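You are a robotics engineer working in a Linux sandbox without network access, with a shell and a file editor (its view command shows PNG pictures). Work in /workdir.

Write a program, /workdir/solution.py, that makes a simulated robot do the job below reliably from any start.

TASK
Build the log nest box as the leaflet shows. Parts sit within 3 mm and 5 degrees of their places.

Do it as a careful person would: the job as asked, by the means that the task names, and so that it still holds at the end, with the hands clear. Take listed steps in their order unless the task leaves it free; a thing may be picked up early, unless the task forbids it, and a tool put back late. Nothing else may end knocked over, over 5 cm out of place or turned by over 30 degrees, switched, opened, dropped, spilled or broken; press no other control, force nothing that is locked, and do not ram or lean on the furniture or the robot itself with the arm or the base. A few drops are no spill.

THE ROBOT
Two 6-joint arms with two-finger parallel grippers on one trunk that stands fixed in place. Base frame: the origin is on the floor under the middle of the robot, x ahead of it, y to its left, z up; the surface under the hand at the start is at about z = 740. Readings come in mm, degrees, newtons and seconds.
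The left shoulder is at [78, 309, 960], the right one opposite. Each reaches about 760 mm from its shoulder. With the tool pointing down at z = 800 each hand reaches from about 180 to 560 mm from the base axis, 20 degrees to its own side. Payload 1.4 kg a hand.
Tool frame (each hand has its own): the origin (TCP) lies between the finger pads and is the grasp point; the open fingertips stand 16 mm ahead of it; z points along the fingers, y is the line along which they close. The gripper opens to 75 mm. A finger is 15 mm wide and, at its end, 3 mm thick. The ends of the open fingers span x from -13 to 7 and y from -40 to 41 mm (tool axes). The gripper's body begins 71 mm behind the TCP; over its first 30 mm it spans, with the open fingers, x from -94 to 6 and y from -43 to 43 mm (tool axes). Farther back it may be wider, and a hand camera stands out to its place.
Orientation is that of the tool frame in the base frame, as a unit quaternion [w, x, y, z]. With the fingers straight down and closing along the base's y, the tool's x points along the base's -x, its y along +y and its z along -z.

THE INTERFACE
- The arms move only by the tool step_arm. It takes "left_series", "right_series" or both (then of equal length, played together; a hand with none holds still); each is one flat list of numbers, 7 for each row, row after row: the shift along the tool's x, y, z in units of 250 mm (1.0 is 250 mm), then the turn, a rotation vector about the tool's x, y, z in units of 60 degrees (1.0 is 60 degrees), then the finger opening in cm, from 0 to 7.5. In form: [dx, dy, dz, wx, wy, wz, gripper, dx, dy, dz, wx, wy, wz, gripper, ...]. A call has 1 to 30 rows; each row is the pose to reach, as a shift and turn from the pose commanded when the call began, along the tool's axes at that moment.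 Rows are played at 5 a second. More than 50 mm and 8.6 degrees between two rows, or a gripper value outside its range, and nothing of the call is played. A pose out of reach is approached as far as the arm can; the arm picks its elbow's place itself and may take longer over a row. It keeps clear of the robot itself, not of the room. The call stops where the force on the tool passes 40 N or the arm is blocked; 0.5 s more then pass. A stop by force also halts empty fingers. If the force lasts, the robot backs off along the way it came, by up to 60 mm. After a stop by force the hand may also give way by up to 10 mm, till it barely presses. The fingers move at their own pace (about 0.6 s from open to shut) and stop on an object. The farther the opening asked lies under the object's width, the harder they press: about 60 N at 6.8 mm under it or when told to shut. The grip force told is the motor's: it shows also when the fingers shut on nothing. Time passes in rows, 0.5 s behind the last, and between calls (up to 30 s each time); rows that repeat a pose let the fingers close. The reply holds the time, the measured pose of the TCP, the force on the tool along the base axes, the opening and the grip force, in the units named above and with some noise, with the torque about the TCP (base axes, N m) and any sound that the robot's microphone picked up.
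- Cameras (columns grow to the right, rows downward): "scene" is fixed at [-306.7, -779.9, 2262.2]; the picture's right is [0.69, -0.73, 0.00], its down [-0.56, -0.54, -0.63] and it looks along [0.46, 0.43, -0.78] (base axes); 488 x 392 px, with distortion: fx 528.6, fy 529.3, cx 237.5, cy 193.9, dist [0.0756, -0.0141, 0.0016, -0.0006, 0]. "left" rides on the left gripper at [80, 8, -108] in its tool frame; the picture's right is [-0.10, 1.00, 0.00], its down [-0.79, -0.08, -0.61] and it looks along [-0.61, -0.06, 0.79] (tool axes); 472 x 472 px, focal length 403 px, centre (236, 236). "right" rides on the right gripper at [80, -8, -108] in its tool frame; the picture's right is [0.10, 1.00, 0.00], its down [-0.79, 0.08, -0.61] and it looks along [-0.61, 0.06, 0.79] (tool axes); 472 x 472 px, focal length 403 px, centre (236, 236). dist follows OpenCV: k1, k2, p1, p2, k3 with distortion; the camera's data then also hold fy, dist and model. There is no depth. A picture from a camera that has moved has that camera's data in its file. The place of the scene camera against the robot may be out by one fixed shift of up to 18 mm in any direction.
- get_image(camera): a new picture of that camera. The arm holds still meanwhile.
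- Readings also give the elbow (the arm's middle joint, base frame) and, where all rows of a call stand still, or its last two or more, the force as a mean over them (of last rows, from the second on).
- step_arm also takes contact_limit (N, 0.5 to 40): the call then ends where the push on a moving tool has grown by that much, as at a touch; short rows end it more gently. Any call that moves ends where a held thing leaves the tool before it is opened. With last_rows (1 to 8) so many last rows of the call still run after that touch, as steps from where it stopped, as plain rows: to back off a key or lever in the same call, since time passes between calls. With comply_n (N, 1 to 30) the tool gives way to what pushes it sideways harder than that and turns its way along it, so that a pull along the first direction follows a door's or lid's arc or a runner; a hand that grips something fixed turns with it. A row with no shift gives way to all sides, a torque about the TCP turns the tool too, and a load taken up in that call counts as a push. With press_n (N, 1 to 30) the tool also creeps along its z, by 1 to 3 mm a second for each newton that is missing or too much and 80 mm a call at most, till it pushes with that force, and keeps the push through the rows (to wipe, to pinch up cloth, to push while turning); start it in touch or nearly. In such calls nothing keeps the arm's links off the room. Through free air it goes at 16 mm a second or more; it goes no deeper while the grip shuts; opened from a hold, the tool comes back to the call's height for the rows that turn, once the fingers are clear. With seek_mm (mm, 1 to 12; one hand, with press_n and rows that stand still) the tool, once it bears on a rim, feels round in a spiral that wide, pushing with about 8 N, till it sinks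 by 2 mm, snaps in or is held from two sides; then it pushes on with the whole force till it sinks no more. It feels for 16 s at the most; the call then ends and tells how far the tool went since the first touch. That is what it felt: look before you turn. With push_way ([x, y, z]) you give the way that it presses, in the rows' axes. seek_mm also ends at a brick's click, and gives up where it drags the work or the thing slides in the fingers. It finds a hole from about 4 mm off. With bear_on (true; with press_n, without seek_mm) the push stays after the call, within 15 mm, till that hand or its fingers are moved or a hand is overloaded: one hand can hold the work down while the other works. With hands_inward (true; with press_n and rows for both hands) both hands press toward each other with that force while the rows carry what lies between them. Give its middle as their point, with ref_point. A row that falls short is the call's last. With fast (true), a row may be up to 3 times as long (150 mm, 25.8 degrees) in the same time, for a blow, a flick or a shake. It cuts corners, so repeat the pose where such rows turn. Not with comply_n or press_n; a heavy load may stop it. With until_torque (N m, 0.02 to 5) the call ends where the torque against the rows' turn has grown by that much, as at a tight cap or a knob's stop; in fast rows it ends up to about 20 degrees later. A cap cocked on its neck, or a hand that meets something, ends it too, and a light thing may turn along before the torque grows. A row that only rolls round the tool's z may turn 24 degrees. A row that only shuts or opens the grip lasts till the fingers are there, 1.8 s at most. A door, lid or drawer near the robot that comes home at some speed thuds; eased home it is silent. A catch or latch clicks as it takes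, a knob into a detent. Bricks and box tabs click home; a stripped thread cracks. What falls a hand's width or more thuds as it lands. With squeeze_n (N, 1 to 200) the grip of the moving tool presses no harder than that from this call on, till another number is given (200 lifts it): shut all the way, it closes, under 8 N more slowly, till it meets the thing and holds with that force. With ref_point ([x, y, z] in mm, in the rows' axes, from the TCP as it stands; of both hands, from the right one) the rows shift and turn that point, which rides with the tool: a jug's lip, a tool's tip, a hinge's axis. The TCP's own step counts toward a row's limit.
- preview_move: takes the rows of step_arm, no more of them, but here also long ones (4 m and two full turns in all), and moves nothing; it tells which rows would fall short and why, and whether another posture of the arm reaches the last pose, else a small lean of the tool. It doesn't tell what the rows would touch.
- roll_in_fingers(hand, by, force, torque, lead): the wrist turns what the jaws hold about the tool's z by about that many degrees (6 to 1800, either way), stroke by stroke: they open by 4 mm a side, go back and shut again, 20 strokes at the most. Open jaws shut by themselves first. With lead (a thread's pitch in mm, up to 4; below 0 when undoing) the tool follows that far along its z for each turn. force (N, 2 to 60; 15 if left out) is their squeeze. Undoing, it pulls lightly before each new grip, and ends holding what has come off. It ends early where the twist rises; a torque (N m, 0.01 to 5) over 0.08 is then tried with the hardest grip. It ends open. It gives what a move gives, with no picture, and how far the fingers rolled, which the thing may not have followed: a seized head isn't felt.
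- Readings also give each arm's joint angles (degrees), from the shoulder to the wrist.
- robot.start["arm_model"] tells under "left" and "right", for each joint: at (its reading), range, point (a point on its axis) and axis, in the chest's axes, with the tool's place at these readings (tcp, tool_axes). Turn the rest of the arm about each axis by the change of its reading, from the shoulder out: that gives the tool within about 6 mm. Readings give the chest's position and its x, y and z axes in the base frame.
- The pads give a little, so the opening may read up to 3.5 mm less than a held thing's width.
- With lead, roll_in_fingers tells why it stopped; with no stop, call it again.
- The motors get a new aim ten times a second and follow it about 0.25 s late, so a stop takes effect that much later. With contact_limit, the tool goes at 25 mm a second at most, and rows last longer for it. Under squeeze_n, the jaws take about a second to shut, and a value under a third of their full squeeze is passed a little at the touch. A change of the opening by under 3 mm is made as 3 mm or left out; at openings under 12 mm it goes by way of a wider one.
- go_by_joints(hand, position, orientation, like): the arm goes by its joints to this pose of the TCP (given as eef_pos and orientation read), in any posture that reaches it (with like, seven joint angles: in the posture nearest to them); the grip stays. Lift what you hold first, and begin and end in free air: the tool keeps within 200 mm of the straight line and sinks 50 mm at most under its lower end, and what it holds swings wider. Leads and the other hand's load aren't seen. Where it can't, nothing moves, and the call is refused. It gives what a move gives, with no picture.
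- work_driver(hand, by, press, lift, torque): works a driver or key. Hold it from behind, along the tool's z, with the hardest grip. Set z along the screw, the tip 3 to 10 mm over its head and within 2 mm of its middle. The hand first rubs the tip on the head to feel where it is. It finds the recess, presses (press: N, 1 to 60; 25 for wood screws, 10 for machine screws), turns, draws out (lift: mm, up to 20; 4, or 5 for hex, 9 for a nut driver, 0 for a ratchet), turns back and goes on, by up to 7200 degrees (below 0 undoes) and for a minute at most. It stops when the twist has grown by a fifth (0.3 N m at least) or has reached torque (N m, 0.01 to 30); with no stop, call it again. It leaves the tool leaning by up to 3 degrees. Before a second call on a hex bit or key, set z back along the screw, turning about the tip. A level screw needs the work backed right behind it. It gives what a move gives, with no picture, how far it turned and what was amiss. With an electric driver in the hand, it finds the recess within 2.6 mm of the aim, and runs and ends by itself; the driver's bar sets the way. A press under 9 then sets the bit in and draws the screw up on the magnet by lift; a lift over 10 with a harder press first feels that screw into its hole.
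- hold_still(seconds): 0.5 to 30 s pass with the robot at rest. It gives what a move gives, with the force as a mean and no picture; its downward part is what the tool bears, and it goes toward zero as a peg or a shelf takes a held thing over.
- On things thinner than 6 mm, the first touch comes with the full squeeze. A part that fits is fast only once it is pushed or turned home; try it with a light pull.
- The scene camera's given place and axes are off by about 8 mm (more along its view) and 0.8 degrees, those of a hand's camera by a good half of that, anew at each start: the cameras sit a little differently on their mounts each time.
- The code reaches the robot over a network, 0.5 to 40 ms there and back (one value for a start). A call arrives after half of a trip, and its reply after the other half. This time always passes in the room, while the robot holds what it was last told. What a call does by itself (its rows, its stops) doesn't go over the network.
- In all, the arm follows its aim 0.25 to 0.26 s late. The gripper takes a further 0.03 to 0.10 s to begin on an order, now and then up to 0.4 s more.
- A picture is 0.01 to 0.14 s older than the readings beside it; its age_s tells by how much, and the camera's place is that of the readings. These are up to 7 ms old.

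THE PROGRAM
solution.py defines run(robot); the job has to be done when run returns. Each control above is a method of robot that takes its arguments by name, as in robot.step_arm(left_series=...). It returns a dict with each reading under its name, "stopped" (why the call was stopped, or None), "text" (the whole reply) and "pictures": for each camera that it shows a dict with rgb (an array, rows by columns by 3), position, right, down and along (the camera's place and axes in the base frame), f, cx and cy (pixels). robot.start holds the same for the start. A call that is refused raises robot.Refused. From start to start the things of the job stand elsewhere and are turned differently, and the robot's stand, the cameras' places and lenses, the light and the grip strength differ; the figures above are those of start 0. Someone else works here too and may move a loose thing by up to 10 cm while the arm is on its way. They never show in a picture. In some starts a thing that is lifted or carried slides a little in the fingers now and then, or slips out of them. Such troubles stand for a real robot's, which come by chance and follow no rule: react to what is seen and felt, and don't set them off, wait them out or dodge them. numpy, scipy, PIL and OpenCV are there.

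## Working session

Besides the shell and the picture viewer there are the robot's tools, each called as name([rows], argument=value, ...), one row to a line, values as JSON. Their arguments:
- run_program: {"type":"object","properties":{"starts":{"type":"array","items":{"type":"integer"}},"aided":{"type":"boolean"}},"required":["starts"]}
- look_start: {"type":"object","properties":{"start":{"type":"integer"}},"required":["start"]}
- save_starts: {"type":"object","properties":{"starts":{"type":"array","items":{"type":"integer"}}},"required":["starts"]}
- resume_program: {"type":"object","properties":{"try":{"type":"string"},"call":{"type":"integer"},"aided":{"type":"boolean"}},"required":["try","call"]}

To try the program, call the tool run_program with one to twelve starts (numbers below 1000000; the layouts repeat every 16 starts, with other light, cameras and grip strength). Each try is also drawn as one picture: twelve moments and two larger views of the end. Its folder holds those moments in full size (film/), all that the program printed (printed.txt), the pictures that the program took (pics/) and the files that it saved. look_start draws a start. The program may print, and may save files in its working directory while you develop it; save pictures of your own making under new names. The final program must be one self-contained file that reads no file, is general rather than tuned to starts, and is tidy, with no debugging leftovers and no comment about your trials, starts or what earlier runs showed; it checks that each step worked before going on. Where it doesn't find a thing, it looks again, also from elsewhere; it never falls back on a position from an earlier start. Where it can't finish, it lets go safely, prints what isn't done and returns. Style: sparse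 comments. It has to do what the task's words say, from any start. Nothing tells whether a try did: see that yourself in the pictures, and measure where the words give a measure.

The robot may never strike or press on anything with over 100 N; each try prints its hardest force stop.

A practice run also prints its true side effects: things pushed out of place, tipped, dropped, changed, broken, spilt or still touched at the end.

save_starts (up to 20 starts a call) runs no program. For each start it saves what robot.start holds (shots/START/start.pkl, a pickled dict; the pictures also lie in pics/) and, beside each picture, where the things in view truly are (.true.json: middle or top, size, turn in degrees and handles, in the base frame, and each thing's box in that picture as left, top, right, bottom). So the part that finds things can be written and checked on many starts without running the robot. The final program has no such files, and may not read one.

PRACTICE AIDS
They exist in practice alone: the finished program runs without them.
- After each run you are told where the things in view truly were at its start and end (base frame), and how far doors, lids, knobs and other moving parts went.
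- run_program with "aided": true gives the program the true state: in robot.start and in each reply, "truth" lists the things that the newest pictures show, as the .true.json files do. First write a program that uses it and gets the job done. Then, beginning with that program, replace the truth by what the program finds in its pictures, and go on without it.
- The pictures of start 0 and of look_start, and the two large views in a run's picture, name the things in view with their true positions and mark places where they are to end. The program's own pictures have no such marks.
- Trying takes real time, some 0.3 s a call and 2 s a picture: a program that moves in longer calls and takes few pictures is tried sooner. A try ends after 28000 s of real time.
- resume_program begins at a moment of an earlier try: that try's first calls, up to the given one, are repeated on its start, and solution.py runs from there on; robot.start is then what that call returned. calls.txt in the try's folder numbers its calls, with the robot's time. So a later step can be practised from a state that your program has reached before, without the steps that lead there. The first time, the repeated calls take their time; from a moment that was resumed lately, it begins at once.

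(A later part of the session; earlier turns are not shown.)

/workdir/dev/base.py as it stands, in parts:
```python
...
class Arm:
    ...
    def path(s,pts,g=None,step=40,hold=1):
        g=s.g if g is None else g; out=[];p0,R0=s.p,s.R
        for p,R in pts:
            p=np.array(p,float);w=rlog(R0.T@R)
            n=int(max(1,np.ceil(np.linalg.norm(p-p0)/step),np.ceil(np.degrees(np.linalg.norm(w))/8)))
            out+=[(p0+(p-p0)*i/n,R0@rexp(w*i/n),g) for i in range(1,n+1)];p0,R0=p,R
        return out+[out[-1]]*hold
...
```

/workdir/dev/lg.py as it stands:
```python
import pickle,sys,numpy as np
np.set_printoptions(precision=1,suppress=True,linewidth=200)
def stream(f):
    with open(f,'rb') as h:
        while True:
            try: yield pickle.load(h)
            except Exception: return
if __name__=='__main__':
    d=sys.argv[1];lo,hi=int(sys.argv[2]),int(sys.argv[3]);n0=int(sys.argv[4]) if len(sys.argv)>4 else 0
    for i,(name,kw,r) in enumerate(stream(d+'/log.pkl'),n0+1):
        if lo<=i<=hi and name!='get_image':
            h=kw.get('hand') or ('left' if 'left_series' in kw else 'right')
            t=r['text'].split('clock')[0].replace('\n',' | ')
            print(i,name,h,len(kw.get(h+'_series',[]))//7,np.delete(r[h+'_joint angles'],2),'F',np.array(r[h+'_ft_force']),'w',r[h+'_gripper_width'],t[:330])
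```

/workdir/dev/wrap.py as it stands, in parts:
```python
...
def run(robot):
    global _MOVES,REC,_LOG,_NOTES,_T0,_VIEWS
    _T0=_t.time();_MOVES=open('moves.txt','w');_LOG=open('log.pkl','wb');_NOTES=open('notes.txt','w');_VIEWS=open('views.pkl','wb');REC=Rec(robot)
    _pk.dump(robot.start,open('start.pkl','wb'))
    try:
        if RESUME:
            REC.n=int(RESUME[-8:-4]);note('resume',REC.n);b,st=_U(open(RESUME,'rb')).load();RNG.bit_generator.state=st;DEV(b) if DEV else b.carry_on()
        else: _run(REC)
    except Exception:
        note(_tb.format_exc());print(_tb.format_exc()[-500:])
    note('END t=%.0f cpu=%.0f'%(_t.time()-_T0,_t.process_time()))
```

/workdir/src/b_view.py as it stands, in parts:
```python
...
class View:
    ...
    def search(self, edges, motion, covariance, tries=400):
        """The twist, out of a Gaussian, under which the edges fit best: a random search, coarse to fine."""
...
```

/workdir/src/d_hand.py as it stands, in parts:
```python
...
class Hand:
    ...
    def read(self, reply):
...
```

run_program(starts=[0,1,3,4,6,7], aided=true)

```text
start 0: the program ran to its end; ended at 553 s after 342 calls; force stops 0; side effects: none; picture: runs/010_start0/film.png
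truly, at the start (base frame, mm): nest box floor middle [591.0, 58.0, 755.0], turned 94.0 degrees; long log middle [373.0, 283.0, 754.0], turned -78.0 degrees; long log middle [428.0, 264.0, 754.0], turned -90.0 degrees; short log middle [576.0, -117.0, 754.0], turned -5.0 degrees; short log middle [443.0, -163.0, 754.0], turned -1.0 degrees; long log middle [488.0, 268.0, 754.0], turned -92.0 degrees; long log middle [530.0, 275.0, 754.0], turned -91.0 degrees; short log middle [501.0, -232.0, 754.0], turned -24.0 degrees; short log middle [467.0, -460.0, 754.0], turned 163.0 degrees; long log middle [583.0, 306.0, 754.0], turned -91.0 degrees; long log middle [754.0, 235.0, 754.0], turned 102.0 degrees; short log middle [459.0, -311.0, 754.0], turned 4.0 degrees; short log middle [454.0, -387.0, 754.0], turned 13.0 degrees; long log middle [661.0, 353.0, 754.0], turned -96.0 degrees; long log middle [360.0, 27.0, 754.0], turned -85.0 degrees; holed gable middle [453.0, 433.0, 772.0], turned 28.0 degrees
truly, at the end (base frame, mm): nest box floor middle [432.0, 16.0, 755.0], turned 90.0 degrees; long log middle [434.0, 68.0, 798.0], turned 0.0 degrees; long log middle [433.0, 68.0, 770.0], turned 0.0 degrees; short log middle [371.0, 16.0, 784.0], turned 90.0 degrees; short log middle [495.0, 15.0, 784.0], turned 90.0 degrees; long log middle [432.0, -36.0, 770.0], turned 0.0 degrees; long log middle [433.0, -36.0, 798.0], turned 0.0 degrees; short log middle [496.0, 15.0, 812.0], turned 90.0 degrees; short log middle [372.0, 16.0, 840.0], turned -90.0 degrees; long log middle [434.0, 67.0, 826.0], turned 180.0 degrees; long log middle [435.0, -37.0, 854.0], turned 180.0 degrees; short log middle [372.0, 15.0, 812.0], turned 90.0 degrees; short log middle [496.0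, 15.0, 840.0], turned 90.0 degrees; long log middle [435.0, 67.0, 854.0], turned 180.0 degrees; long log middle [434.0, -37.0, 826.0], turned 0.0 degrees; plain gable middle [739.0, 483.0, 772.0], turned 110.0 degrees
ast):
  File "solution.py", line 1824, in run
    else: _run(REC)
          ~~~~^^^^^
  File "solution.py", line 1774, in run
    Builder(robot).build()
    ~~~~~~~~~~~~~~~~~~~~^^
  File "solution.py", line 1758, in build
    self.carry_on()
    ~~~~~~~~~~~~~^^
  File "solution.py", line 1767, in carry_on
    self.fill(seat)
    ~~~~~~~~~^^^^^^
  File "solution.py", line 1748, in fill
    raise GiveUp(f"the {seat.name} could not be seated")
<run_path>.GiveUp: the plain gable could not be seated

start 1: the program ran to its end; ended at 586 s after 377 calls; force stops 0; side effects: none; picture: runs/010_start1/film.png
truly, at the start (base frame, mm): nest box floor middle [555.0, -40.0, 755.0], turned -88.0 degrees; long log middle [314.0, 244.0, 754.0], turned -109.0 degrees; long log middle [385.0, 201.0, 754.0], turned -96.0 degrees; short log middle [361.0, -130.0, 754.0], turned 3.0 degrees; short log middle [473.0, -192.0, 754.0], turned -20.0 degrees; long log middle [438.0, 220.0, 754.0], turned -91.0 degrees; long log middle [490.0, 205.0, 754.0], turned -87.0 degrees; short log middle [411.0, -269.0, 754.0], turned -1.0 degrees; short log middle [446.0, -348.0, 754.0], turned -9.0 degrees; long log middle [539.0, 204.0, 754.0], turned -88.0 degrees; long log middle [596.0, 252.0, 754.0], turned -96.0 degrees; short log middle [324.0, -424.0, 754.0], turned -103.0 degrees; short log middle [575.0, -513.0, 754.0], turned 168.0 degrees; long log middle [653.0, 187.0, 754.0], turned 93.0 degrees; long log middle [305.0, 47.0, 754.0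], turned -96.0 degrees; holed gable middle [351.0, 443.0, 772.0], turned -127.0 degrees
truly, at the end (base frame, mm): nest box floor middle [445.0, -12.0, 755.0], turned -92.0 degrees; long log middle [444.0, -64.0, 826.0], turned -3.0 degrees; long log middle [444.0, -64.0, 770.0], turned -2.0 degrees; short log middle [508.0, -15.0, 812.0], turned 88.0 degrees; short log middle [508.0, -14.0, 784.0], turned 88.0 degrees; long log middle [444.0, -64.0, 798.0], turned -2.0 degrees; long log middle [448.0, 40.0, 798.0], turned -2.0 degrees; short log middle [384.0, -10.0, 784.0], turned 88.0 degrees; short log middle [446.0, -348.0, 754.0], turned -9.0 degrees; long log middle [449.0, 39.0, 826.0], turned -3.0 degrees; long log middle [596.0, 252.0, 754.0], turned -96.0 degrees; short log middle [385.0, -10.0, 812.0], turned -92.0 degrees; short log middle [509.0, -16.0, 840.0], turned -93.0 degrees; long log middle [653.0, 187.0, 754.0], turned 93.0 degrees; long log middle [447.0, 40.0, 770.0], turned -2.0 degrees; holed gable middle [351.0, 443.0, 772.0], turned -127.0 degrees
:
  File "solution.py", line 1824, in run
    else: _run(REC)
          ~~~~^^^^^
  File "solution.py", line 1774, in run
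    Builder(robot).build()
    ~~~~~~~~~~~~~~~~~~~~^^
  File "solution.py", line 1758, in build
    self.carry_on()
    ~~~~~~~~~~~~~^^
  File "solution.py", line 1767, in carry_on
    self.fill(seat)
    ~~~~~~~~~^^^^^^
  File "solution.py", line 1737, in fill
    raise GiveUp(f"no part was found for the {seat.name}")
<run_path>.GiveUp: no part was found for the short log 6

start 3: the program ran to its end; ended at 615 s after 379 calls; force stops 0; side effects: none; picture: runs/010_start3/film.png
truly, at the start (base frame, mm): nest box floor middle [455.0, 78.0, 755.0], turned -90.0 degrees; long log middle [281.0, 296.0, 754.0], turned -76.0 degrees; long log middle [586.0, 275.0, 754.0], turned 89.0 degrees; short log middle [358.0, -67.0, 754.0], turned -16.0 degrees; short log middle [325.0, -304.0, 754.0], turned 5.0 degrees; long log middle [313.0, 609.0, 754.0], turned 69.0 degrees; long log middle [411.0, 332.0, 754.0], turned -111.0 degrees; short log middle [348.0, -157.0, 754.0], turned 8.0 degrees; short log middle [362.0, -218.0, 754.0], turned -2.0 degrees; long log middle [486.0, 279.0, 754.0], turned 95.0 degrees; long log middle [547.0, 307.0, 754.0], turned -93.0 degrees; short log middle [338.0, -260.0, 754.0], turned 1.0 degrees; short log middle [453.0, -407.0, 754.0], turned 24.0 degrees; long log middle [632.0, 264.0, 754.0], turned -85.0 degrees; long log middle [314.0, 65.0, 754.0], turned 91.0 degrees; holed gable middle [453.0, 539.0, 772.0], turned 115.0 degrees
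truly, at the end (base frame, mm): nest box floor middle [455.0, 78.0, 755.0], turned -90.0 degrees; long log middle [456.0, 130.0, 825.0], turned 0.0 degrees; long log middle [456.0, 130.0, 798.0], turned -179.0 degrees; short log middle [518.0, 79.0, 784.0], turned -89.0 degrees; short log middle [519.0, 78.0, 839.0], turned 91.0 degrees; long log middle [456.0, 129.0, 853.0], turned 1.0 degrees; long log middle [457.0, 26.0, 798.0], turned -179.0 degrees; short log middle [394.0, 77.0, 784.0], turned 91.0 degrees; short log middle [395.0, 77.0, 839.0], turned 91.0 degrees; long log middle [456.0, 26.0, 770.0], turned -179.0 degrees; long log middle [458.0, 26.0, 825.0], turned 0.0 degrees; short log middle [395.0, 77.0, 812.0], turned 91.0 degrees; short log middle [519.0, 79.0, 812.0], turned 91.0 degrees; long log middle [457.0, 25.0, 853.0], turned 1.0 degrees; long log middle [455.0, 130.0, 770.0], turned -179.0 degrees; holed gable middle [394.0, 76.0, 886.0], turned 91.0 degrees
 last):
  File "solution.py", line 1824, in run
    else: _run(REC)
          ~~~~^^^^^
  File "solution.py", line 1774, in run
    Builder(robot).build()
    ~~~~~~~~~~~~~~~~~~~~^^
  File "solution.py", line 1758, in build
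    self.carry_on()
    ~~~~~~~~~~~~~^^
  File "solution.py", line 1767, in carry_on
    self.fill(seat)
    ~~~~~~~~~^^^^^^
  File "solution.py", line 1748, in fill
    raise GiveUp(f"the {seat.name} could not be seated")
<run_path>.GiveUp: the ridge log could not be seated

start 4: the program ran to its end; ended at 742 s after 486 calls; force stops 0; side effects: none; picture: runs/010_start4/film.png
truly, at the start (base frame, mm): nest box floor middle [575.0, 44.0, 755.0], turned -93.0 degrees; long log middle [350.0, 242.0, 754.0], turned -87.0 degrees; long log middle [396.0, 267.0, 754.0], turned -93.0 degrees; short log middle [584.0, -78.0, 754.0], turned 176.0 degrees; short log middle [445.0, -151.0, 754.0], turned -6.0 degrees; long log middle [450.0, 241.0, 754.0], turned -91.0 degrees; long log middle [568.0, 241.0, 754.0], turned -84.0 degrees; short log middle [431.0, -196.0, 754.0], turned 0.0 degrees; short log middle [530.0, -439.0, 754.0], turned 4.0 degrees; long log middle [709.0, 71.0, 754.0], turned 90.0 degrees; long log middle [619.0, 262.0, 754.0], turned -92.0 degrees; short log middle [462.0, -245.0, 754.0], turned 2.0 degrees; short log middle [410.0, -337.0, 754.0], turned 35.0 degrees; long log middle [716.0, 275.0, 754.0], turned -50.0 degrees; long log middle [374.0, -27.0, 754.0], turned 76.0 degrees; holed gable middle [478.0, 498.0, 772.0], turned -35.0 degrees
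truly, at the end (base frame, mm): nest box floor middle [430.0, -10.0, 755.0], turned -88.0 degrees; long log middle [430.0, 43.0, 854.0], turned 2.0 degrees; long log middle [431.0, -61.0, 770.0], turned 1.0 degrees; short log middle [494.0, -7.0, 840.0], turned -88.0 degrees; short log middle [492.0, -8.0, 784.0], turned 91.0 degrees; long log middle [428.0, 42.0, 770.0], turned 1.0 degrees; long log middle [428.0, 43.0, 798.0], turned 2.0 degrees; short log middle [369.0, -11.0, 840.0], turned 92.0 degrees; long log middle [747.0, 67.0, 749.0], turned 82.0 degrees; long log middle [429.0, 42.0, 826.0], turned -178.0 degrees; short log middle [493.0, -8.0, 812.0], turned 92.0 degrees; long log middle [433.0, -61.0, 826.0], turned 2.0 degrees; long log middle [432.0, -61.0, 798.0], turned -178.0 degrees; holed gable middle [478.0, 498.0, 772.0], turned -35.0 degrees; plain gable middle [616.0, 470.0, 772.0], turned -123.0 degrees; red ridge beam middle [439.0, -507.0, 749.0], turned 151.0 degrees
):
  File "solution.py", line 1824, in run
    else: _run(REC)
          ~~~~^^^^^
  File "solution.py", line 1774, in run
    Builder(robot).build()
    ~~~~~~~~~~~~~~~~~~~~^^
  File "solution.py", line 1758, in build
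    self.carry_on()
    ~~~~~~~~~~~~~^^
  File "solution.py", line 1767, in carry_on
    self.fill(seat)
    ~~~~~~~~~^^^^^^
  File "solution.py", line 1737, in fill
    raise GiveUp(f"no part was found for the {seat.name}")
<run_path>.GiveUp: no part was found for the long log 8

start 6: the program ran to its end; ended at 821 s after 540 calls; force stops 0; side effects: none; picture: runs/010_start6/film.png
truly, at the start (base frame, mm): nest box floor middle [471.0, -122.0, 755.0], turned -79.0 degrees; long log middle [218.0, 166.0, 754.0], turned -92.0 degrees; long log middle [266.0, 173.0, 754.0], turned -96.0 degrees; short log middle [292.0, -254.0, 754.0], turned 4.0 degrees; short log middle [341.0, -343.0, 754.0], turned -19.0 degrees; long log middle [321.0, 118.0, 754.0], turned -86.0 degrees; long log middle [370.0, 172.0, 754.0], turned -95.0 degrees; short log middle [279.0, -640.0, 754.0], turned 31.0 degrees; short log middle [312.0, -408.0, 754.0], turned -1.0 degrees; long log middle [451.0, 91.0, 754.0], turned -100.0 degrees; long log middle [522.0, 189.0, 754.0], turned -101.0 degrees; short log middle [259.0, -460.0, 754.0], turned -174.0 degrees; short log middle [269.0, -511.0, 754.0], turned -6.0 degrees; long log middle [584.0, 126.0, 754.0], turned -88.0 degrees; long log middle [230.0, -116.0, 754.0], turned -78.0 degrees; holed gable middle [269.0, 358.0, 772.0], turned -28.0 degrees
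truly, at the end (base frame, mm): nest box floor middle [378.0, -42.0, 755.0], turned -89.0 degrees; long log middle [381.0, -94.0, 798.0], turned -178.0 degrees; long log middle [378.0, 10.0, 798.0], turned -178.0 degrees; short log middle [292.0, -229.0, 749.0], turned 4.0 degrees; short log middle [341.0, -343.0, 754.0], turned -19.0 degrees; long log middle [408.0, 407.0, 754.0], turned 16.0 degrees; long log middle [380.0, -94.0, 770.0], turned -179.0 degrees; short log middle [317.0, -43.0, 812.0], turned -88.0 degrees; short log middle [441.0, -41.0, 784.0], turned 91.0 degrees; long log middle [326.0, 515.0, 754.0], turned 31.0 degrees; long log middle [378.0, 10.0, 826.0], turned 2.0 degrees; short log middle [317.0, -43.0, 784.0], turned -89.0 degrees; short log middle [441.0, -40.0, 812.0], turned 92.0 degrees; long log middle [381.0, -94.0, 826.0], turned 1.0 degrees; long log middle [377.0, 10.0, 770.0], turned 1.0 degrees; holed gable middle [269.0, 358.0, 772.0], turned -28.0 degrees
ast):
  File "solution.py", line 1824, in run
    else: _run(REC)
          ~~~~^^^^^
  File "solution.py", line 1774, in run
    Builder(robot).build()
    ~~~~~~~~~~~~~~~~~~~~^^
  File "solution.py", line 1758, in build
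    self.carry_on()
    ~~~~~~~~~~~~~^^
  File "solution.py", line 1767, in carry_on
    self.fill(seat)
    ~~~~~~~~~^^^^^^
  File "solution.py", line 1748, in fill
    raise GiveUp(f"the {seat.name} could not be seated")
<run_path>.GiveUp: the short log 5 could not be seated

start 7: the program ran to its end; ended at 751 s after 496 calls; force stops 0; side effects: none; picture: runs/010_start7/film.png
truly, at the start (base frame, mm): nest box floor middle [616.0, -115.0, 755.0], turned -96.0 degrees; long log middle [388.0, 144.0, 754.0], turned -99.0 degrees; long log middle [417.0, 397.0, 754.0], turned 34.0 degrees; short log middle [440.0, -318.0, 754.0], turned -127.0 degrees; short log middle [402.0, -212.0, 754.0], turned -2.0 degrees; long log middle [330.0, 190.0, 754.0], turned -91.0 degrees; long log middle [478.0, 160.0, 754.0], turned -66.0 degrees; short log middle [434.0, -415.0, 754.0], turned -6.0 degrees; long log middle [566.0, 138.0, 754.0], turned -92.0 degrees; long log middle [627.0, 140.0, 754.0], turned -88.0 degrees; short log middle [413.0, -457.0, 754.0], turned 0.0 degrees; short log middle [527.0, -510.0, 754.0], turned 0.0 degrees; long log middle [684.0, 103.0, 754.0], turned -89.0 degrees; long log middle [378.0, -54.0, 754.0], turned -83.0 degrees; holed gable middle [606.0, 319.0, 772.0], turned -163.0 degrees; plain gable middle [730.0, 101.0, 772.0], turned -82.0 degrees
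truly, at the end (base frame, mm): nest box floor middle [439.0, -49.0, 755.0], turned -91.0 degrees; long log middle [440.0, -100.0, 826.0], turned 179.0 degrees; long log middle [442.0, 4.0, 826.0], turned -1.0 degrees; short log middle [378.0, -47.0, 784.0], turned -91.0 degrees; short log middle [502.0, -50.0, 784.0], turned 89.0 degrees; long log middle [442.0, 4.0, 798.0], turned -1.0 degrees; long log middle [441.0, 3.0, 770.0], turned -1.0 degrees; short log middle [379.0, -47.0, 840.0], turned -91.0 degrees; short log middle [503.0, -49.0, 812.0], turned 89.0 degrees; long log middle [439.0, -101.0, 770.0], turned -1.0 degrees; long log middle [443.0, 4.0, 854.0], turned -1.0 degrees; short log middle [379.0, -46.0, 812.0], turned 89.0 degrees; short log middle [503.0, -49.0, 840.0], turned 89.0 degrees; long log middle [440.0, -100.0, 854.0], turned -1.0 degrees; long log middle [439.0, -100.0, 798.0], turned -1.0 degrees; holed gable middle [606.0, 319.0, 772.0], turned -163.0 degrees
ast):
  File "solution.py", line 1824, in run
    else: _run(REC)
          ~~~~^^^^^
  File "solution.py", line 1774, in run
    Builder(robot).build()
    ~~~~~~~~~~~~~~~~~~~~^^
  File "solution.py", line 1758, in build
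    self.carry_on()
    ~~~~~~~~~~~~~^^
  File "solution.py", line 1767, in carry_on
    self.fill(seat)
    ~~~~~~~~~^^^^^^
  File "solution.py", line 1748, in fill
    raise GiveUp(f"the {seat.name} could not be seated")
<run_path>.GiveUp: the plain gable could not be seated
```

```bash
cd /workdir && sed -i "s/;print(_tb.format_exc()\[-500:\])/;print(_tb.format_exc().splitlines()[-1])/" dev/wrap.py && cat > dev/sm.py <<'E'
import sys,re,glob,numpy as np
np.set_printoptions(precision=1,suppress=True,linewidth=200)
vec=lambda l:np.array(re.search(r'\[(.*?)\]',l)[1].split(),float)
S={k:[] for k in('above','felt','down','released','in hand','at grasp')};first=[]
for d in sys.argv[1:]:
    L=open(d+'/notes.txt').read().splitlines();out=[];cur=None;srch=0
    for l in L:
        n,_,r=l.partition(' ')
        if not n.isdigit():
            if 'Error' in l or 'GiveUp:' in l: out.append(l[-90:])
            continue
        for k in S:
            if r.startswith(k+' ['): S[k].append(vec(r))
        if r.startswith('search'): srch+=1;continue
        if srch: out.append('s%d'%srch);srch=0
        if r.startswith('---'):
            w=r.split();out.append('\n  %s:%s%s'%(n,w[1][0],w[3] if w[3].isdigit() else w[2][0])+('!' if 'plans 0' in r else r[r.find("('")+2]))
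        elif r.startswith('above'): out.append('a')
        elif r.startswith('down'): out.append('D' if vec(r)[[2,5]].max()<3 else 'd')
        elif r.startswith('released'): out.append('' if np.abs(vec(r)).max()<2 else 'REL%s'%vec(r))
        elif r.startswith(('relocate','slid','site','STOP ','DROP','SHORT','resync','route','LOST','!')): out.append('<%s %s>'%(n,re.sub(r'array|\s+(?=\s)|\.\d*','',r)[:75]))
        elif r.startswith('pinch') and not 16.5<float(r.split()[2])<18: out.append('<%s %s>'%(n,r))
        elif r.startswith('END'): out.append(r)
    print(d,re.sub(r'\n  (\d+:\w+ (a )+D +)(?=\n)',r' | \1',' '.join(out)).replace('a ','a'))
for k,v in S.items():
    v=np.array(v)
    if len(v):
        if k in('down','felt'): v=v[v[:,2]<3]
        print(k,len(v),'med',np.median(v,0),'sd',v.std(0))
E
python3 dev/sm.py runs/010_*
```

```text
runs/010_start0 s12 <48 site [430 20] 3 now 63 [594 65 755 ]> <48 relocate long [363 31 754 ] ('left', 0, ([435, 505]), 2)> <60 relocate ridge [438 50 748] ('right', 0, ([ 435, -535]), 2)> <65 pinch width 12.9 tilt 0 pitch 15> <87 slid floor True [440 25 755 ] 90 goal [430 20] 90> <95 slid floor True [436 21 755 ] 90 goal [430 20] 90>  | 95:l1l aD   | 110:l2l aD   | 125:s1r aD   | 141:s2r aD   | 157:l3l aD   | 173:l4l aD  
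  188:s3r <196 resync False [ 0 0 -1 0 0 0]> aD   | 206:s4r aD   | 221:l5l aD   | 237:l6l aD   | 252:s5r aD   | 268:s6r aD  
  283:l7! <283 relocate long [661 360 753] ('left', -15, ([465, 305]), 9)> <285 resync False [ 0 0 -1 0 0 -0 ]>  | 299:l7l aD  
  314:l8! <314 relocate long [755 244 753] ('left', 34, ([475, 275]), 17)>  | 327:l8l aD  
  342:pg! <342 relocate gable [737 492 772] None> 
  342:pg! <342 relocate gable [737 492 772] None> 
  342:pg! <342 relocate gable [737 492 772] None> 
  342:pg! <342 relocate gable [737 492 772] None> 
  342:pg! <342 relocate gable [737 492 772] None> 
  342:pg! <342 relocate gable [737 492 772] None> 
  342:pg! <342 relocate gable [737 492 772] None> 
  342:pg! <342 relocate gable [737 492 772] None> <run_path>.GiveUp: the plain gable could not be seated END t=1811 cpu=35
runs/010_start1 s15 <53 site [430 0] 3 now 48 [549 -32 755 ]> <53 relocate ridge [350 10 748 ] ('left', 0, ([445, 425]), 1)> <58 pinch width 13.2 tilt 0 pitch 15> s3 <75 relocate short [ 358 -125 754 ] ('right', 0, ([ 465, -415]), 1)> s3 <105 slid floor True [439 -6 755 ] 88 goal [430 0] 90> s3 
  113:l1l aD REL[0.7 0.4 0.9 0.7 0.5 2. ]  | 129:l2l aD   | 144:s1r aD   | 160:s2r aD   | 176:l3l aD   | 193:l4l aD   | 208:s3r aD   | 224:s4r aD   | 239:l5l aD   | 256:l6l aD  
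  271:s5r aD  s40 <run_path>.GiveUp: no part was found for the short log 6 END t=1813 cpu=69
runs/010_start3 s8 <36 site [446 84] 2 now 2 [446 84 755 ]> 
  36:l1l aD REL[ 0.8 -0.1  0.9  0.8 -0.2  2. ]  | 52:l2l aD   | 67:s1l aD   | 82:s2r aD   | 99:l3l aD  
  116:l4l 
  118:l4l ad aD REL[-0.7  0.2  2.1 -0.7  0.   1. ] 
  138:s3r <140 SHORT out of reach, approached as far as the arm can: row 8 (row 8: the arm> <140 resync True [-1 -0 -1 2 -0 -0]> 
  142:s3r <143 SHORT out of reach, approached as far as the arm can: row 2 (row 2: the arm> <143 resync True [-0 -3 -2 5 -0 -0]> 
  145:s3r <146 SHORT out of reach, approached as far as the arm can: row 2 (row 2: the arm> <146 resync True [ 0 -4 -3 6 -0 -0 ]>  | 148:s3r aD  
  163:s4r ad aD  
  183:l5l ad aD REL[ 0.8 -0.4  1.4  0.8 -0.2  2.5] 
  204:l6l ad aD  
  224:s5! <224 relocate short [ 322 -300 754 ] ('right', 0, ([ 385, -485]), 0)>  | 237:s5r aD   | 252:s6r aD  
  267:l7l aD REL[-0.7  0.2  2.4 -0.7  0.5  1.6] 
  283:l8! <283 relocate long [620 272 753] ('left', 8, ([435, 315]), 6)> <283 route left h 815 room 18 wanted 18>  | 296:l8l aD  
  315:pgl ad ad ad ad ad ad REL[ 0.6 -0.3 19.1  0.6 -0.9 20.3]  | 359:hgl aD  
  376:rl! <376 relocate ridge [669 21 748] None> 
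  376:rl! <376 relocate ridge [669 21 748] None> 
  376:rl! <376 relocate ridge [669 21 748] None> 
  376:rl! <376 relocate ridge [669 21 748] None> 
  376:rl! <376 relocate ridge [669 21 748] None> 
  376:rl! <376 relocate ridge [669 21 748] None> 
  376:rl! <376 relocate ridge [669 21 748] None> 
  376:rl! <376 relocate ridge [669 21 748] None> <run_path>.GiveUp: the ridge log could not be seated END t=2458 cpu=48
runs/010_start4 <7 resync False [ 0 -1 3 -0 0 0]> s9 <41 site [430 -20] 4 now 48 [581 36 755 ]> <41 relocate long [379 -32 754 ] ('left', 0, ([445, 395]), 2)> <53 relocate ridge [449 25 748] ('right', 0, ([ 435, -515]), 2)> <58 pinch width 12.9 tilt 0 pitch 15> <66 relocate short [588 -87 754 ] ('right', 0, ([ 515, -385]), 2)> s3 <88 resync False [-0 0 -1 0 0 0]> <98 slid floor True [442 -10 755 ] 90 goal [430 -20] 90> <107 slid floor True [436 -16 755 ] 90 goal [430 -20] 90>  | 107:l1l aD   | 123:l2l aD   | 138:s1r aD   | 154:s2r aD   | 169:l3l aD  
  185:l4l <192 resync False [-0 1 -1 1 -0 -0]> ad aad ad ad aad ad REL[-2.5 -1.3  9.1 -2.5  0.1  9.3] 
  232:s3r ad aD   | 255:s4r aD  
  270:l5! <270 relocate long [629 251 753] ('left', -15, ([515, 265]), 9)>  | 284:l5l aD  
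  299:l6! <299 relocate long [714 57 754 ] ('left', 40, ([505, 225]), 18)> <304 pinch width 0.0 tilt 40 pitch 21> 
  307:l6! <307 relocate long [726 262 753] ('left', 22, ([525, 275]), 12)> 
  320:l6l <327 resync False [-0 -1 2 -1 0 0 ]> ad ad aD   | 347:s5r aD  
  363:s6r aD  s1 
  382:l7l aD  s37 <run_path>.GiveUp: no part was found for the long log 8 END t=2485 cpu=55
runs/010_start6 <16 resync False [ 0 -1 3 -1 0 0]> s9 <41 resync False [-0 -1 2 -1 -0 0]> s7 <59 site [370 -40] 3 now 46 [ 468 -124 755 ]> <59 relocate ridge [ 297 -126 748 ] ('left', 0, ([385, 475]), 1)> <64 pinch width 13.0 tilt 0 pitch 15> s2 <78 relocate long [322 117 754 ] ('left', 0, ([415, 405]), 1)> s3 <98 relocate long [452 87 754 ] ('left', 0, ([335, 515]), 1)> s3 <128 slid floor True [380 -46 755 ] 89 goal [370 -40] 90> s3 <146 slid floor True [376 -42 755 ] 90 goal [370 -40] 90> s3 
  154:l1l <155 SHORT out of reach, approached as far as the arm can: row 17 (row 17: the a> <155 resync True [ 0 0 -0 -0 0 0]> aD  
  171:l2r ad ad ad ad ad ad REL[ 2.3 -1.6 12.3  2.3 -2.  13. ] 
  214:s1r <219 SHORT out of reach, approached as far as the arm can: row 4 (row 4: the arm> <220 SHORT out of reach, approached as far as the arm can: row 1 (row 1: the arm> <221 pinch width 0.0 tilt 0 pitch 15> 
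  224:s1r <225 resync True [-0 -0 0 -0 -0 -0]> <229 SHORT out of reach, approached as far as the arm can: row 4 (row 4: the arm> <230 SHORT out of reach, approached as far as the arm can: row 1 (row 1: the arm> <231 pinch width 0.0 tilt 0 pitch 15> 
  234:s1r <235 resync True [ 0 0 0 0 -0 0]> <239 SHORT out of reach, approached as far as the arm can: row 4 (row 4: the arm> <240 SHORT out of reach, approached as far as the arm can: row 1 (row 1: the arm> <241 pinch width 0.0 tilt 0 pitch 15> 
  244:s1r <245 resync True [ 0 0 0 -0 0 -0]> aD  
  261:s2r <264 SHORT out of reach, approached as far as the arm can: row 4 (row 4: the arm> <265 SHORT out of reach, approached as far as the arm can: row 1 (row 1: the arm> <266 pinch width 0.0 tilt 0 pitch 15> 
  269:s2r <270 resync True [ 0 -0 -0 0 0 0]> ad aD   | 291:l3r aD   | 308:l4r aD   | 323:s3r aD  
  338:s4r <341 SHORT out of reach, approached as far as the arm can: row 4 (row 4: the arm> <342 SHORT out of reach, approached as far as the arm can: row 1 (row 1: the arm> <343 pinch width 0.0 tilt 0 pitch 15> 
  346:s4r <347 resync True [ 0 0 0 -0 -0 -0]> <351 SHORT out of reach, approached as far as the arm can: row 4 (row 4: the arm> <352 SHORT out of reach, approached as far as the arm can: row 1 (row 1: the arm> <353 pinch width 0.0 tilt 0 pitch 15> 
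  356:s4r <357 resync True [ 0 0 -0 0 0 -0]> ad ad ad ad ad aD  
  399:l5l ad ad ad ad aad ad REL[-4.8 -0.1 11.5 -4.8  0.2  7. ]  | 444:l6l aD  
  461:s5r <465 SHORT out of reach, approached as far as the arm can: row 4 (row 4: the arm> <466 SHORT out of reach, approached as far as the arm can: row 1 (row 1: the arm> <467 pinch width 0.0 tilt 0 pitch 15> 
  470:s5r <471 resync True [-0 -0 0 -0 -0 -0]> <475 SHORT out of reach, approached as far as the arm can: row 4 (row 4: the arm> <476 SHORT out of reach, approached as far as the arm can: row 1 (row 1: the arm> <477 pinch width 0.0 tilt 0 pitch 15> 
  480:s5r <481 resync True [ 0 1 -0 -0 -0 0]> <485 SHORT out of reach, approached as far as the arm can: row 4 (row 4: the arm> <486 SHORT out of reach, approached as far as the arm can: row 1 (row 1: the arm> <487 pinch width 0.0 tilt 0 pitch 15> 
  490:s5r <491 resync True [-0 1 -0 -0 -0 -0]> <495 SHORT out of reach, approached as far as the arm can: row 4 (row 4: the arm> <496 SHORT out of reach, approached as far as the arm can: row 1 (row 1: the arm> <497 pinch width 0.0 tilt 0 pitch 15> 
  500:s5r <501 resync True [-0 0 -0 0 -0 -0]> <505 SHORT out of reach, approached as far as the arm can: row 4 (row 4: the arm> <506 SHORT out of reach, approached as far as the arm can: row 1 (row 1: the arm> <507 pinch width 0.0 tilt 0 pitch 15> 
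  510:s5r <511 resync True [ 0 0 0 -0 0 0 ]> <515 SHORT out of reach, approached as far as the arm can: row 4 (row 4: the arm> <516 SHORT out of reach, approached as far as the arm can: row 1 (row 1: the arm> <517 pinch width 0.0 tilt 0 pitch 15> 
  520:s5r <521 resync True [0 0 0 0 0 0]> <525 SHORT out of reach, approached as far as the arm can: row 4 (row 4: the arm> <526 SHORT out of reach, approached as far as the arm can: row 1 (row 1: the arm> <527 pinch width 0.0 tilt 0 pitch 15> 
  530:s5r <531 resync True [-0 0 0 -0 -0 -0]> <535 SHORT out of reach, approached as far as the arm can: row 4 (row 4: the arm> <536 SHORT out of reach, approached as far as the arm can: row 1 (row 1: the arm> <537 pinch width 0.0 tilt 0 pitch 15> <run_path>.GiveUp: the short log 5 could not be seated END t=2699 cpu=59
runs/010_start7 s16 <54 site [445 -40] 4 now 105 [ 628 -116 755 ]> <54 relocate long [390 -54 754 ] ('left', 0, ([475, 335]), 2)> s3 <73 relocate long [400 144 754 ] ('left', 0, ([455, 505]), 1)> s3 <94 relocate ridge [490 -69 748] ('right', 0, ([ 565, -365]), 2)> <99 pinch width 12.8 tilt 0 pitch 15> s2 <122 slid floor True [449 -50 754] 88 goal [445 -40] 89> s2 
  126:l1l ad ad ad ad aD   | 162:l2l aD   | 178:s1r aD   | 194:s2r aD   | 209:l3l aD   | 225:l4l aD   | 240:s3r aD   | 256:s4r aD   | 271:l5l aD  
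  287:l6l <294 resync False [-0 0 -1 0 -0 -0]> ad aD  
  309:s5r aD REL[1.4 0.3 0.8 1.3 0.9 2.4]  | 325:s6r aD  
  341:l7! <341 relocate long [638 139 753] ('left', 15, ([485, 205]), 9)>  | 355:l7l aD  
  370:l8! <370 relocate long [696 102 753] ('left', 28, ([495, 175]), 14)>  | 383:l8l aD  
  398:pg! <398 relocate gable [744 98 772] ('left', 40, ([475, 195]), 18)> 
  411:pg! <411 relocate gable [476 194 772 ] ('left', 0, ([475, 205]), 0)> 
  423:pg! <423 relocate gable [477 204 772 ] ('left', 0, ([475, 205]), 0)> 
  435:pg! <435 relocate gable [479 204 772 ] ('left', 0, ([475, 205]), 0)> 
  447:pg! <447 relocate gable [478 204 772 ] ('left', 0, ([475, 185]), 0)> 
  459:pg! <459 relocate gable [480 181 772 ] ('left', 0, ([465, 225]), 0)> 
  471:pg! <471 relocate gable [466 223 772 ] ('left', 0, ([475, 215]), 0)> 
  484:pg! <484 relocate gable [477 215 772 ] ('left', 0, ([475, 215]), 0)> <run_path>.GiveUp: the plain gable could not be seated END t=2613 cpu=46
above 119 med [ 0.2  0.  18.8  0.2 -0.1 18.9] sd [0.9 0.9 1.9 0.9 0.9 1.7]
felt 78 med [ 0.1 -0.2  0.4  0.1  0.   0.3] sd [0.9 0.9 0.9 0.9 0.8 1. ]
down 78 med [ 0.1 -0.2  0.5  0.1 -0.1  0.3] sd [0.6 0.6 0.8 0.6 0.6 0.9]
released 78 med [ 0.1 -0.1  0.6  0.1 -0.1  0.7] sd [0.9 0.6 2.9 0.9 0.6 2.9]
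in hand 107 med [-0.1  0.   0.   0.   0.  -0.1] sd [0.9 0.1 1.3 0.5 0.8 0.3]
at grasp 174 med [ 0.  -0.4  1.3  0.1  0.   0. ] sd [1.2 1.7 8.6 0.3 0.2 0.2]
```

```bash
cd /workdir && grep -h SHORT runs/010_start3/notes.txt | cut -c50-220 | head -3; grep -h SHORT runs/010_start6/notes.txt | cut -c50-220| head -4; python3 dev/lg.py runs/010_start3 139 147 | cut -c1-90;  python3 dev/lg.py runs/010_start6 215 221| cut -c1-90; python3 dev/lg.py runs/010_start6 155 156| cut -c1-90; awk '$1>=138 && $1<=148' runs/010_start3/notes.txt | cut -c1-130 | grep -v SHORT; python3 - <<'E'
import sys;sys.path.insert(0,'dev')
from lg import *
for d,I in (('runs/010_start3',(140,143)),('runs/010_start6',(155,219))):
    L=list(stream(d+'/log.pkl'))
    for i in I:
        r=L[i-1][2];print(i,{k:r[k] for k in r if 'pos' in k or 'elbow' in k},r['left_orientation'],r['right_orientation'])
E
```

```text
arm can: row 8 (row 8: the arm would meet the robot's body; short by 4.0 mm and 1.0 degrees)
arm can: row 2 (row 2: the arm would meet the robot's body; short by 12.0 mm and 0.0 degrees)
arm can: row 2 (row 2: the arm would meet the robot's body; short by 15.0 mm and 0.0 degrees)
arm can: row 17 (row 17: the arm would meet the robot's body; short by 4.0 mm and 1.0 degrees)
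arm can: row 4 (row 4: the arm would meet the robot's body; short by 5.0 mm and 0.0 degrees)
arm can: row 1 (row 1: the arm would meet the robot's body; short by 25.0 mm and 1.0 degrees)
arm can: row 4 (row 4: the arm would meet the robot's body; short by 6.0 mm and 0.0 degrees)
139 step_arm left 12 [-22.   -2.3 102.3  79.6  90.4  -0.2] F [2.5 0.  1.1] w 31.2 
140 step_arm right 16 [ 24.1  -1.4 156.3  -9.5 106.6  19.3] F [ 1.1 -0.6  2.4] w 36.0 
141 step_arm right 2 [ 24.1 -13.3 149.6   9.9 106.5  19.2] F [ 0.7 -0.4 -1.4] w 36.0 
142 go_by_joints right 0 [ 24.1 -13.3 149.6   9.9 106.5  19.2] F [-0.1  1.1  0.1] w 36.0 
143 step_arm right 10 [ 24.7  -4.4 155.5  -6.4 106.6  19.6] F [-1.3 -0.6  1.9] w 36.0 
144 step_arm right 2 [ 24.5 -15.4 147.9  13.2 106.5  19.5] F [ 0.6 -0.6 -1.2] w 36.0 
145 go_by_joints right 0 [ 24.4 -15.5 147.9  13.3 106.5  19.4] F [0.4 1.3 0.4] w 36.0 
146 step_arm right 10 [ 25.6  -5.  154.7  -5.1 107.2  20.1] F [ 0.  -0.8  2.6] w 36.0 
147 step_arm right 2 [ 25.4 -15.4 147.4  13.6 107.1  20. ] F [-0.3 -0.2 -1.4] w 36.0 
215 step_arm right 13 [ 15.   -4.2 148.9  18.5  96.2   6.8] F [ 0.5 -0.2 -1.3] w 36.0 
217 step_arm right 9 [ 15.5  -4.4 149.3  18.9  96.1   7.3] F [-0.3 -0.2 -0.3] w 36.0 
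219 step_arm right 6 [ 14.9   3.8 150.7   9.4  96.    7. ] F [0.3 0.  1.6] w 36.0 
220 step_arm right 6 [ 14.9   3.8 150.7   9.4  96.    7. ] F [0.2 0.8 0.9] w 36.0 
221 step_arm right 1 [ 15.    3.6 150.2   9.7  95.7   7.1] F [-0.1  0.4  1.7] w 0.0 
155 step_arm left 24 [ 66.4  38.1  92.9  36.2  86.7 -12.2] F [-0.9  2.2  0. ] w 35.8 
156 go_by_joints left 0 [ 66.2  38.   92.9  36.1  86.5 -12.6] F [ 2.1 -4.4 -1.1] w 35.8 
138 released [-0.7  0.2  2.1 -0.7  0.   1. ] roll 0.2 q 0.91/0.92 309
138 checkpoint t=693 cpu=21 clock=225
138 --- short log 3 plans 2 ('right', array([ 357.6, -213.8,  754. ]), 2.1)
140 resync True [-1.4 -0.8 -1.5  2.6 -0.8 -0.8]
140 STOPPED it found no way there; nothing moved
142 --- short log 3 plans 2 ('right', array([ 357.6, -213.8,  754. ]), 2.1)
143 resync True [-0.8 -3.7 -2.4  5.6 -0.6 -0.5]
143 STOPPED it found no way there; nothing moved
145 --- short log 3 plans 2 ('right', array([ 357.6, -213.8,  754. ]), 2.1)
146 resync True [ 0.1 -4.5 -3.   6.9 -0.2 -0. ]
146 STOPPED it found no way there; nothing moved
148 --- short log 3 plans 2 ('right', array([ 450.8, -402.1,  754. ]), 2.1)
140 {'left_eef_pos': [262.2, 383.7, 999.5], 'left_elbow': [69.2, 303.9, 1224.1], 'right_eef_pos': [322.2, -219.2, 808.4], 'right_elbow': [72.0, -294.1, 1224.0], 'chest position': [0.1, 0.1, 960.0]} [0.002, -0.191, 0.982, 0.003] [0.324, 0.003, 0.946, -0.019]
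143 {'left_eef_pos': [262.1, 383.7, 999.4], 'left_elbow': [69.2, 303.9, 1224.1], 'right_eef_pos': [323.1, -215.7, 819.9], 'right_elbow': [59.9, -300.0, 1223.0], 'chest position': [0.1, 0.1, 960.0]} [0.002, -0.192, 0.981, 0.003] [0.33, 0.002, 0.944, -0.015]
155 {'left_eef_pos': [227.3, -83.7, 807.9], 'left_elbow': [132.8, 132.1, 1167.9], 'right_eef_pos': [263.8, -381.1, 1000.6], 'right_elbow': [70.0, -304.0, 1224.0], 'chest position': [0.2, -0.0, 960.2]} [0.086, 0.632, 0.767, -0.076] [0.002, 0.198, 0.98, 0.003]
219 {'left_eef_pos': [260.0, 383.3, 998.5], 'left_elbow': [68.1, 303.0, 1224.0], 'right_eef_pos': [277.2, -254.7, 785.4], 'right_elbow': [96.0, -290.0, 1223.0], 'chest position': [0.2, -0.0, 960.2]} [0.001, -0.192, 0.981, 0.002] [0.147, -0.06, 0.987, -0.025]
```

```bash
cd /workdir && awk '$1>=185 && $1<=232' runs/010_start4/notes.txt | cut -c1-110 | grep -v "felt"; awk '$1>=171 && $1<=214' runs/010_start6/notes.txt | cut -c1-110| grep -v "felt"; awk '$1>=315 && $1<=359' runs/010_start3/notes.txt | cut -c1-110| grep -v "felt"
```

```text
185 released [ 0.5 -0.6  0.7  0.5 -0.1  1.6] roll 0.1 q 0.88/0.90 229
185 checkpoint t=840 cpu=24 clock=286
185 --- long log 4 plans 1 ('left', array([442.8, 394.8, 754. ]), 0.7)
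187 approach long miss [-0.9  0.4 -2.1  0.1  0.3  0.1] seen 253 q 0.89 0.95
188 at grasp [-0.9 -2.3  0.8 -0.1 -0.1 -0.1]
189 pinch width 17.5 tilt 0 pitch 15
191 in hand [-0.6  0.1  0.   0.4 -0.2 -0.6] seen 282 q 0.85 w 17.5
192 resync False [-0.1  1.  -1.7  1.2 -0.1 -0.3]
195 hover [ 0.4 -2.2 33.4  0.4 -1.6 33.9] roll -0.2 q 0.82/0.54 270
197 above [-2.3  1.4 23.6 -2.3  1.7 23. ] roll 0.3 q 0.80/0.59 272
199 down [-3.6  1.3 11.4 -3.7  2.   8.8] roll 0.2 q 0.83/0.73 272
202 above [ 2.5 -2.1 14.1  2.5 -2.3 14.9] roll -0.5 q 0.79/0.69 273
204 above [-1.2  0.9 20.  -1.2  1.1 19.4] roll 0.2 q 0.86/0.70 274
206 down [-0.9 -0.4  4.5 -0.9 -0.6  2.8] roll -0.2 q 0.78/0.70 273
209 above [ 1.2 -1.5 14.2  1.2 -1.7 15. ] roll -0.3 q 0.83/0.65 272
211 down [-0.9  0.2  4.4 -0.9  0.2  2.7] roll 0.3 q 0.83/0.69 273
214 above [-0.9  0.1 22.3 -0.9  0.4 22.2] roll -0.0 q 0.83/0.74 270
216 down [-1.  -1.   4.6 -1.  -0.5  3.3] roll -0.0 q 0.81/0.69 269
219 above [ 1.1 -1.  13.4  1.1 -0.8 13.6] roll -0.4 q 0.82/0.71 269
221 above [ 1.2  2.  20.5  1.2  1.8 20.4] roll -0.1 q 0.76/0.68 268
223 down [-3.6  1.5 11.1 -3.6  1.3  7.4] roll 0.1 q 0.85/0.71 268
226 above [ 2.2 -1.3 14.7  2.2 -1.6 15. ] roll -0.1 q 0.83/0.68 272
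228 down [-1.  -0.8  4.8 -1.  -0.7  3.4] roll -0.3 q 0.79/0.70 272
232 released [-2.5 -1.3  9.1 -2.5  0.1  9.3] roll -0.8 q 0.59/0.44 223
232 checkpoint t=1143 cpu=27 clock=362
232 --- short log 3 plans 4 ('right', array([ 453.8, -247.7,  753.9]), 0.8)
171 released [ 0.9 -0.1  0.7  0.9 -0.1  1.5] roll 0.1 q 0.94/0.85 225
171 checkpoint t=687 cpu=21 clock=261
171 --- long log 2 plans 7 ('right', array([372.8, 169.8, 753.9]), 0.6)
174 approach long miss [-0.5 -1.7 -1.  -0.  -0.5  0. ] seen 245 q 0.86 0.91
175 at grasp [ 0.3  3.   1.4 -0.1 -0.1  0.1]
176 at grasp [ 1.7  2.5  1.9 -0.1  0.3  0.3]
177 pinch width 17.2 tilt 0 pitch 21
179 in hand [-0.9  0.   0.1  0.3  0.1  0.1] seen 304 q 0.86 w 17.2
181 hover [-2.6  0.2 34.5 -2.6 -0.1 33. ] roll -0.2 q 0.91/0.69 302
183 above [-0.5 -0.1 18.6 -0.5  0.2 18.7] roll 0.2 q 0.90/0.63 302
185 down [ 0.8 -0.6  4.2  0.8 -0.9  5.2] roll -0.2 q 0.88/0.72 300
188 above [ 1.8  1.1 19.8  1.8  0.9 20.2] roll -0.1 q 0.91/0.74 300
190 down [ 0.7 -0.1  2.9  0.6 -0.3  4.3] roll -0.1 q 0.88/0.73 299
193 above [ 1.7  0.2 19.2  1.7  0.2 19.3] roll -0.1 q 0.92/0.72 297
195 down [ 0.5 -0.5  2.8  0.5 -0.9  3.9] roll -0.1 q 0.88/0.73 297
198 above [ 0.3 -0.1 18.   0.3  0.  17.9] roll -0.1 q 0.94/0.74 296
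200 down [ 0.5 -0.5  3.4  0.5 -0.8  3.8] roll -0.1 q 0.90/0.73 296
203 above [ 0.6  0.5 17.9  0.6  0.7 17.4] roll -0.0 q 0.91/0.74 295
205 down [ 0.5 -0.4  2.7  0.5 -0.8  3.6] roll -0.2 q 0.88/0.72 295
208 above [-1.   0.7 19.4 -1.   0.5 18.6] roll 0.1 q 0.92/0.74 295
210 down [ 0.5 -0.3  2.5  0.5 -0.8  3.4] roll -0.2 q 0.88/0.70 295
214 released [ 2.3 -1.6 12.3  2.3 -2.  13. ] roll -3.0 q 0.89/0.52 220
214 checkpoint t=929 cpu=24 clock=335
214 --- short log 1 plans 5 ('right', array([ 288. , -255.2,  754. ]), 0.8)
315 holes [0.35342544880199045, 0.03148488585072936, 0.0, 0.0, 0.0] [2.2746871046315347, 0.6657193562336539, 0
315 --- plain gable plans 1 ('left', array([566.8, 582.3, 772. ]), 1.0)
317 approach gable miss [ 5.5 -0.6  1.3  0.2  0.4  0.1] seen 272 q 0.98 1.00
319 approach gable miss [ 3.5  1.3  2.3 -0.3  0.5  0.1] seen 112 q 0.98 0.98
320 at grasp [ 0.1  0.7  1.6 -0.   0.2  0.1]
321 pinch width 17.6 tilt 0 pitch 21
323 in hand [ 0.9  0.1 -1.6 -0.3  1.  -0.1] seen 96 q 0.89 w 17.6
326 hover [-1.3 -1.2 36.5 -1.3 -1.5 35.4] roll -0.0 q 0.72/0.70 96
328 above [-0.6 -0.9 17.3 -0.6 -1.2 16.8] roll -0.4 q 0.74/0.65 84
330 down [1.2 0.6 5.4 1.1 0.3 7.6] roll 0.3 q 0.82/0.79 86
333 above [-0.4 -0.2 16.9 -0.4 -0.6 16.3] roll -0.5 q 0.76/0.67 84
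335 down [1.8 0.6 4.8 1.8 0.6 7.6] roll 0.6 q 0.77/0.81 86
338 above [-0.6 -0.5 19.1 -0.6 -0.7 18.6] roll -0.4 q 0.75/0.69 84
340 down [2.3 0.8 4.5 2.2 0.8 7.6] roll 0.4 q 0.84/0.83 86
343 above [-0.2 -0.9 17.5 -0.2 -0.8 16.5] roll -0.3 q 0.79/0.67 85
345 down [ 2.4 -0.5  5.3  2.4 -0.1  7.7] roll 0.5 q 0.67/0.78 86
348 above [-0.1  0.1 17.8 -0.1 -0.7 17.6] roll -0.4 q 0.75/0.65 84
350 down [2.5 0.8 5.7 2.5 0.4 7.9] roll 0.9 q 0.73/0.76 86
353 above [ 0.6  0.8 21.6  0.6  0.7 21.8] roll 0.2 q 0.77/0.74 91
355 down [2.6 0.6 6.1 2.6 0.4 8.1] roll 0.7 q 0.74/0.78 86
359 released [ 0.6 -0.3 19.1  0.6 -0.9 20.3] roll -0.7 q 0.74/0.41 108
359 checkpoint t=2299 cpu=43 clock=585
359 holes [0.35342544880199045, 0.03148488585072936, 0.0, 0.0, 0.0] [2.2746871046315347, 0.6657193562336539, 0
359 --- holed gable plans 1 ('left', array([437.3, 546.4, 772.1]), 0.8)
```

```bash
cd /workdir && python3 dev/vw.py runs/010_start4 3 1.3 195 211 232 && cp v/a.png v/b.png && python3 dev/vw.py runs/010_start6 3 1.3 181 210 214 && python3 - <<'E'
import cv2,numpy as np
cv2.imwrite('/workdir/v/a.png',np.vstack([cv2.imread('/workdir/v/b.png'),cv2.imread('/workdir/v/a.png')]))
E
```

```text
(no output)
```

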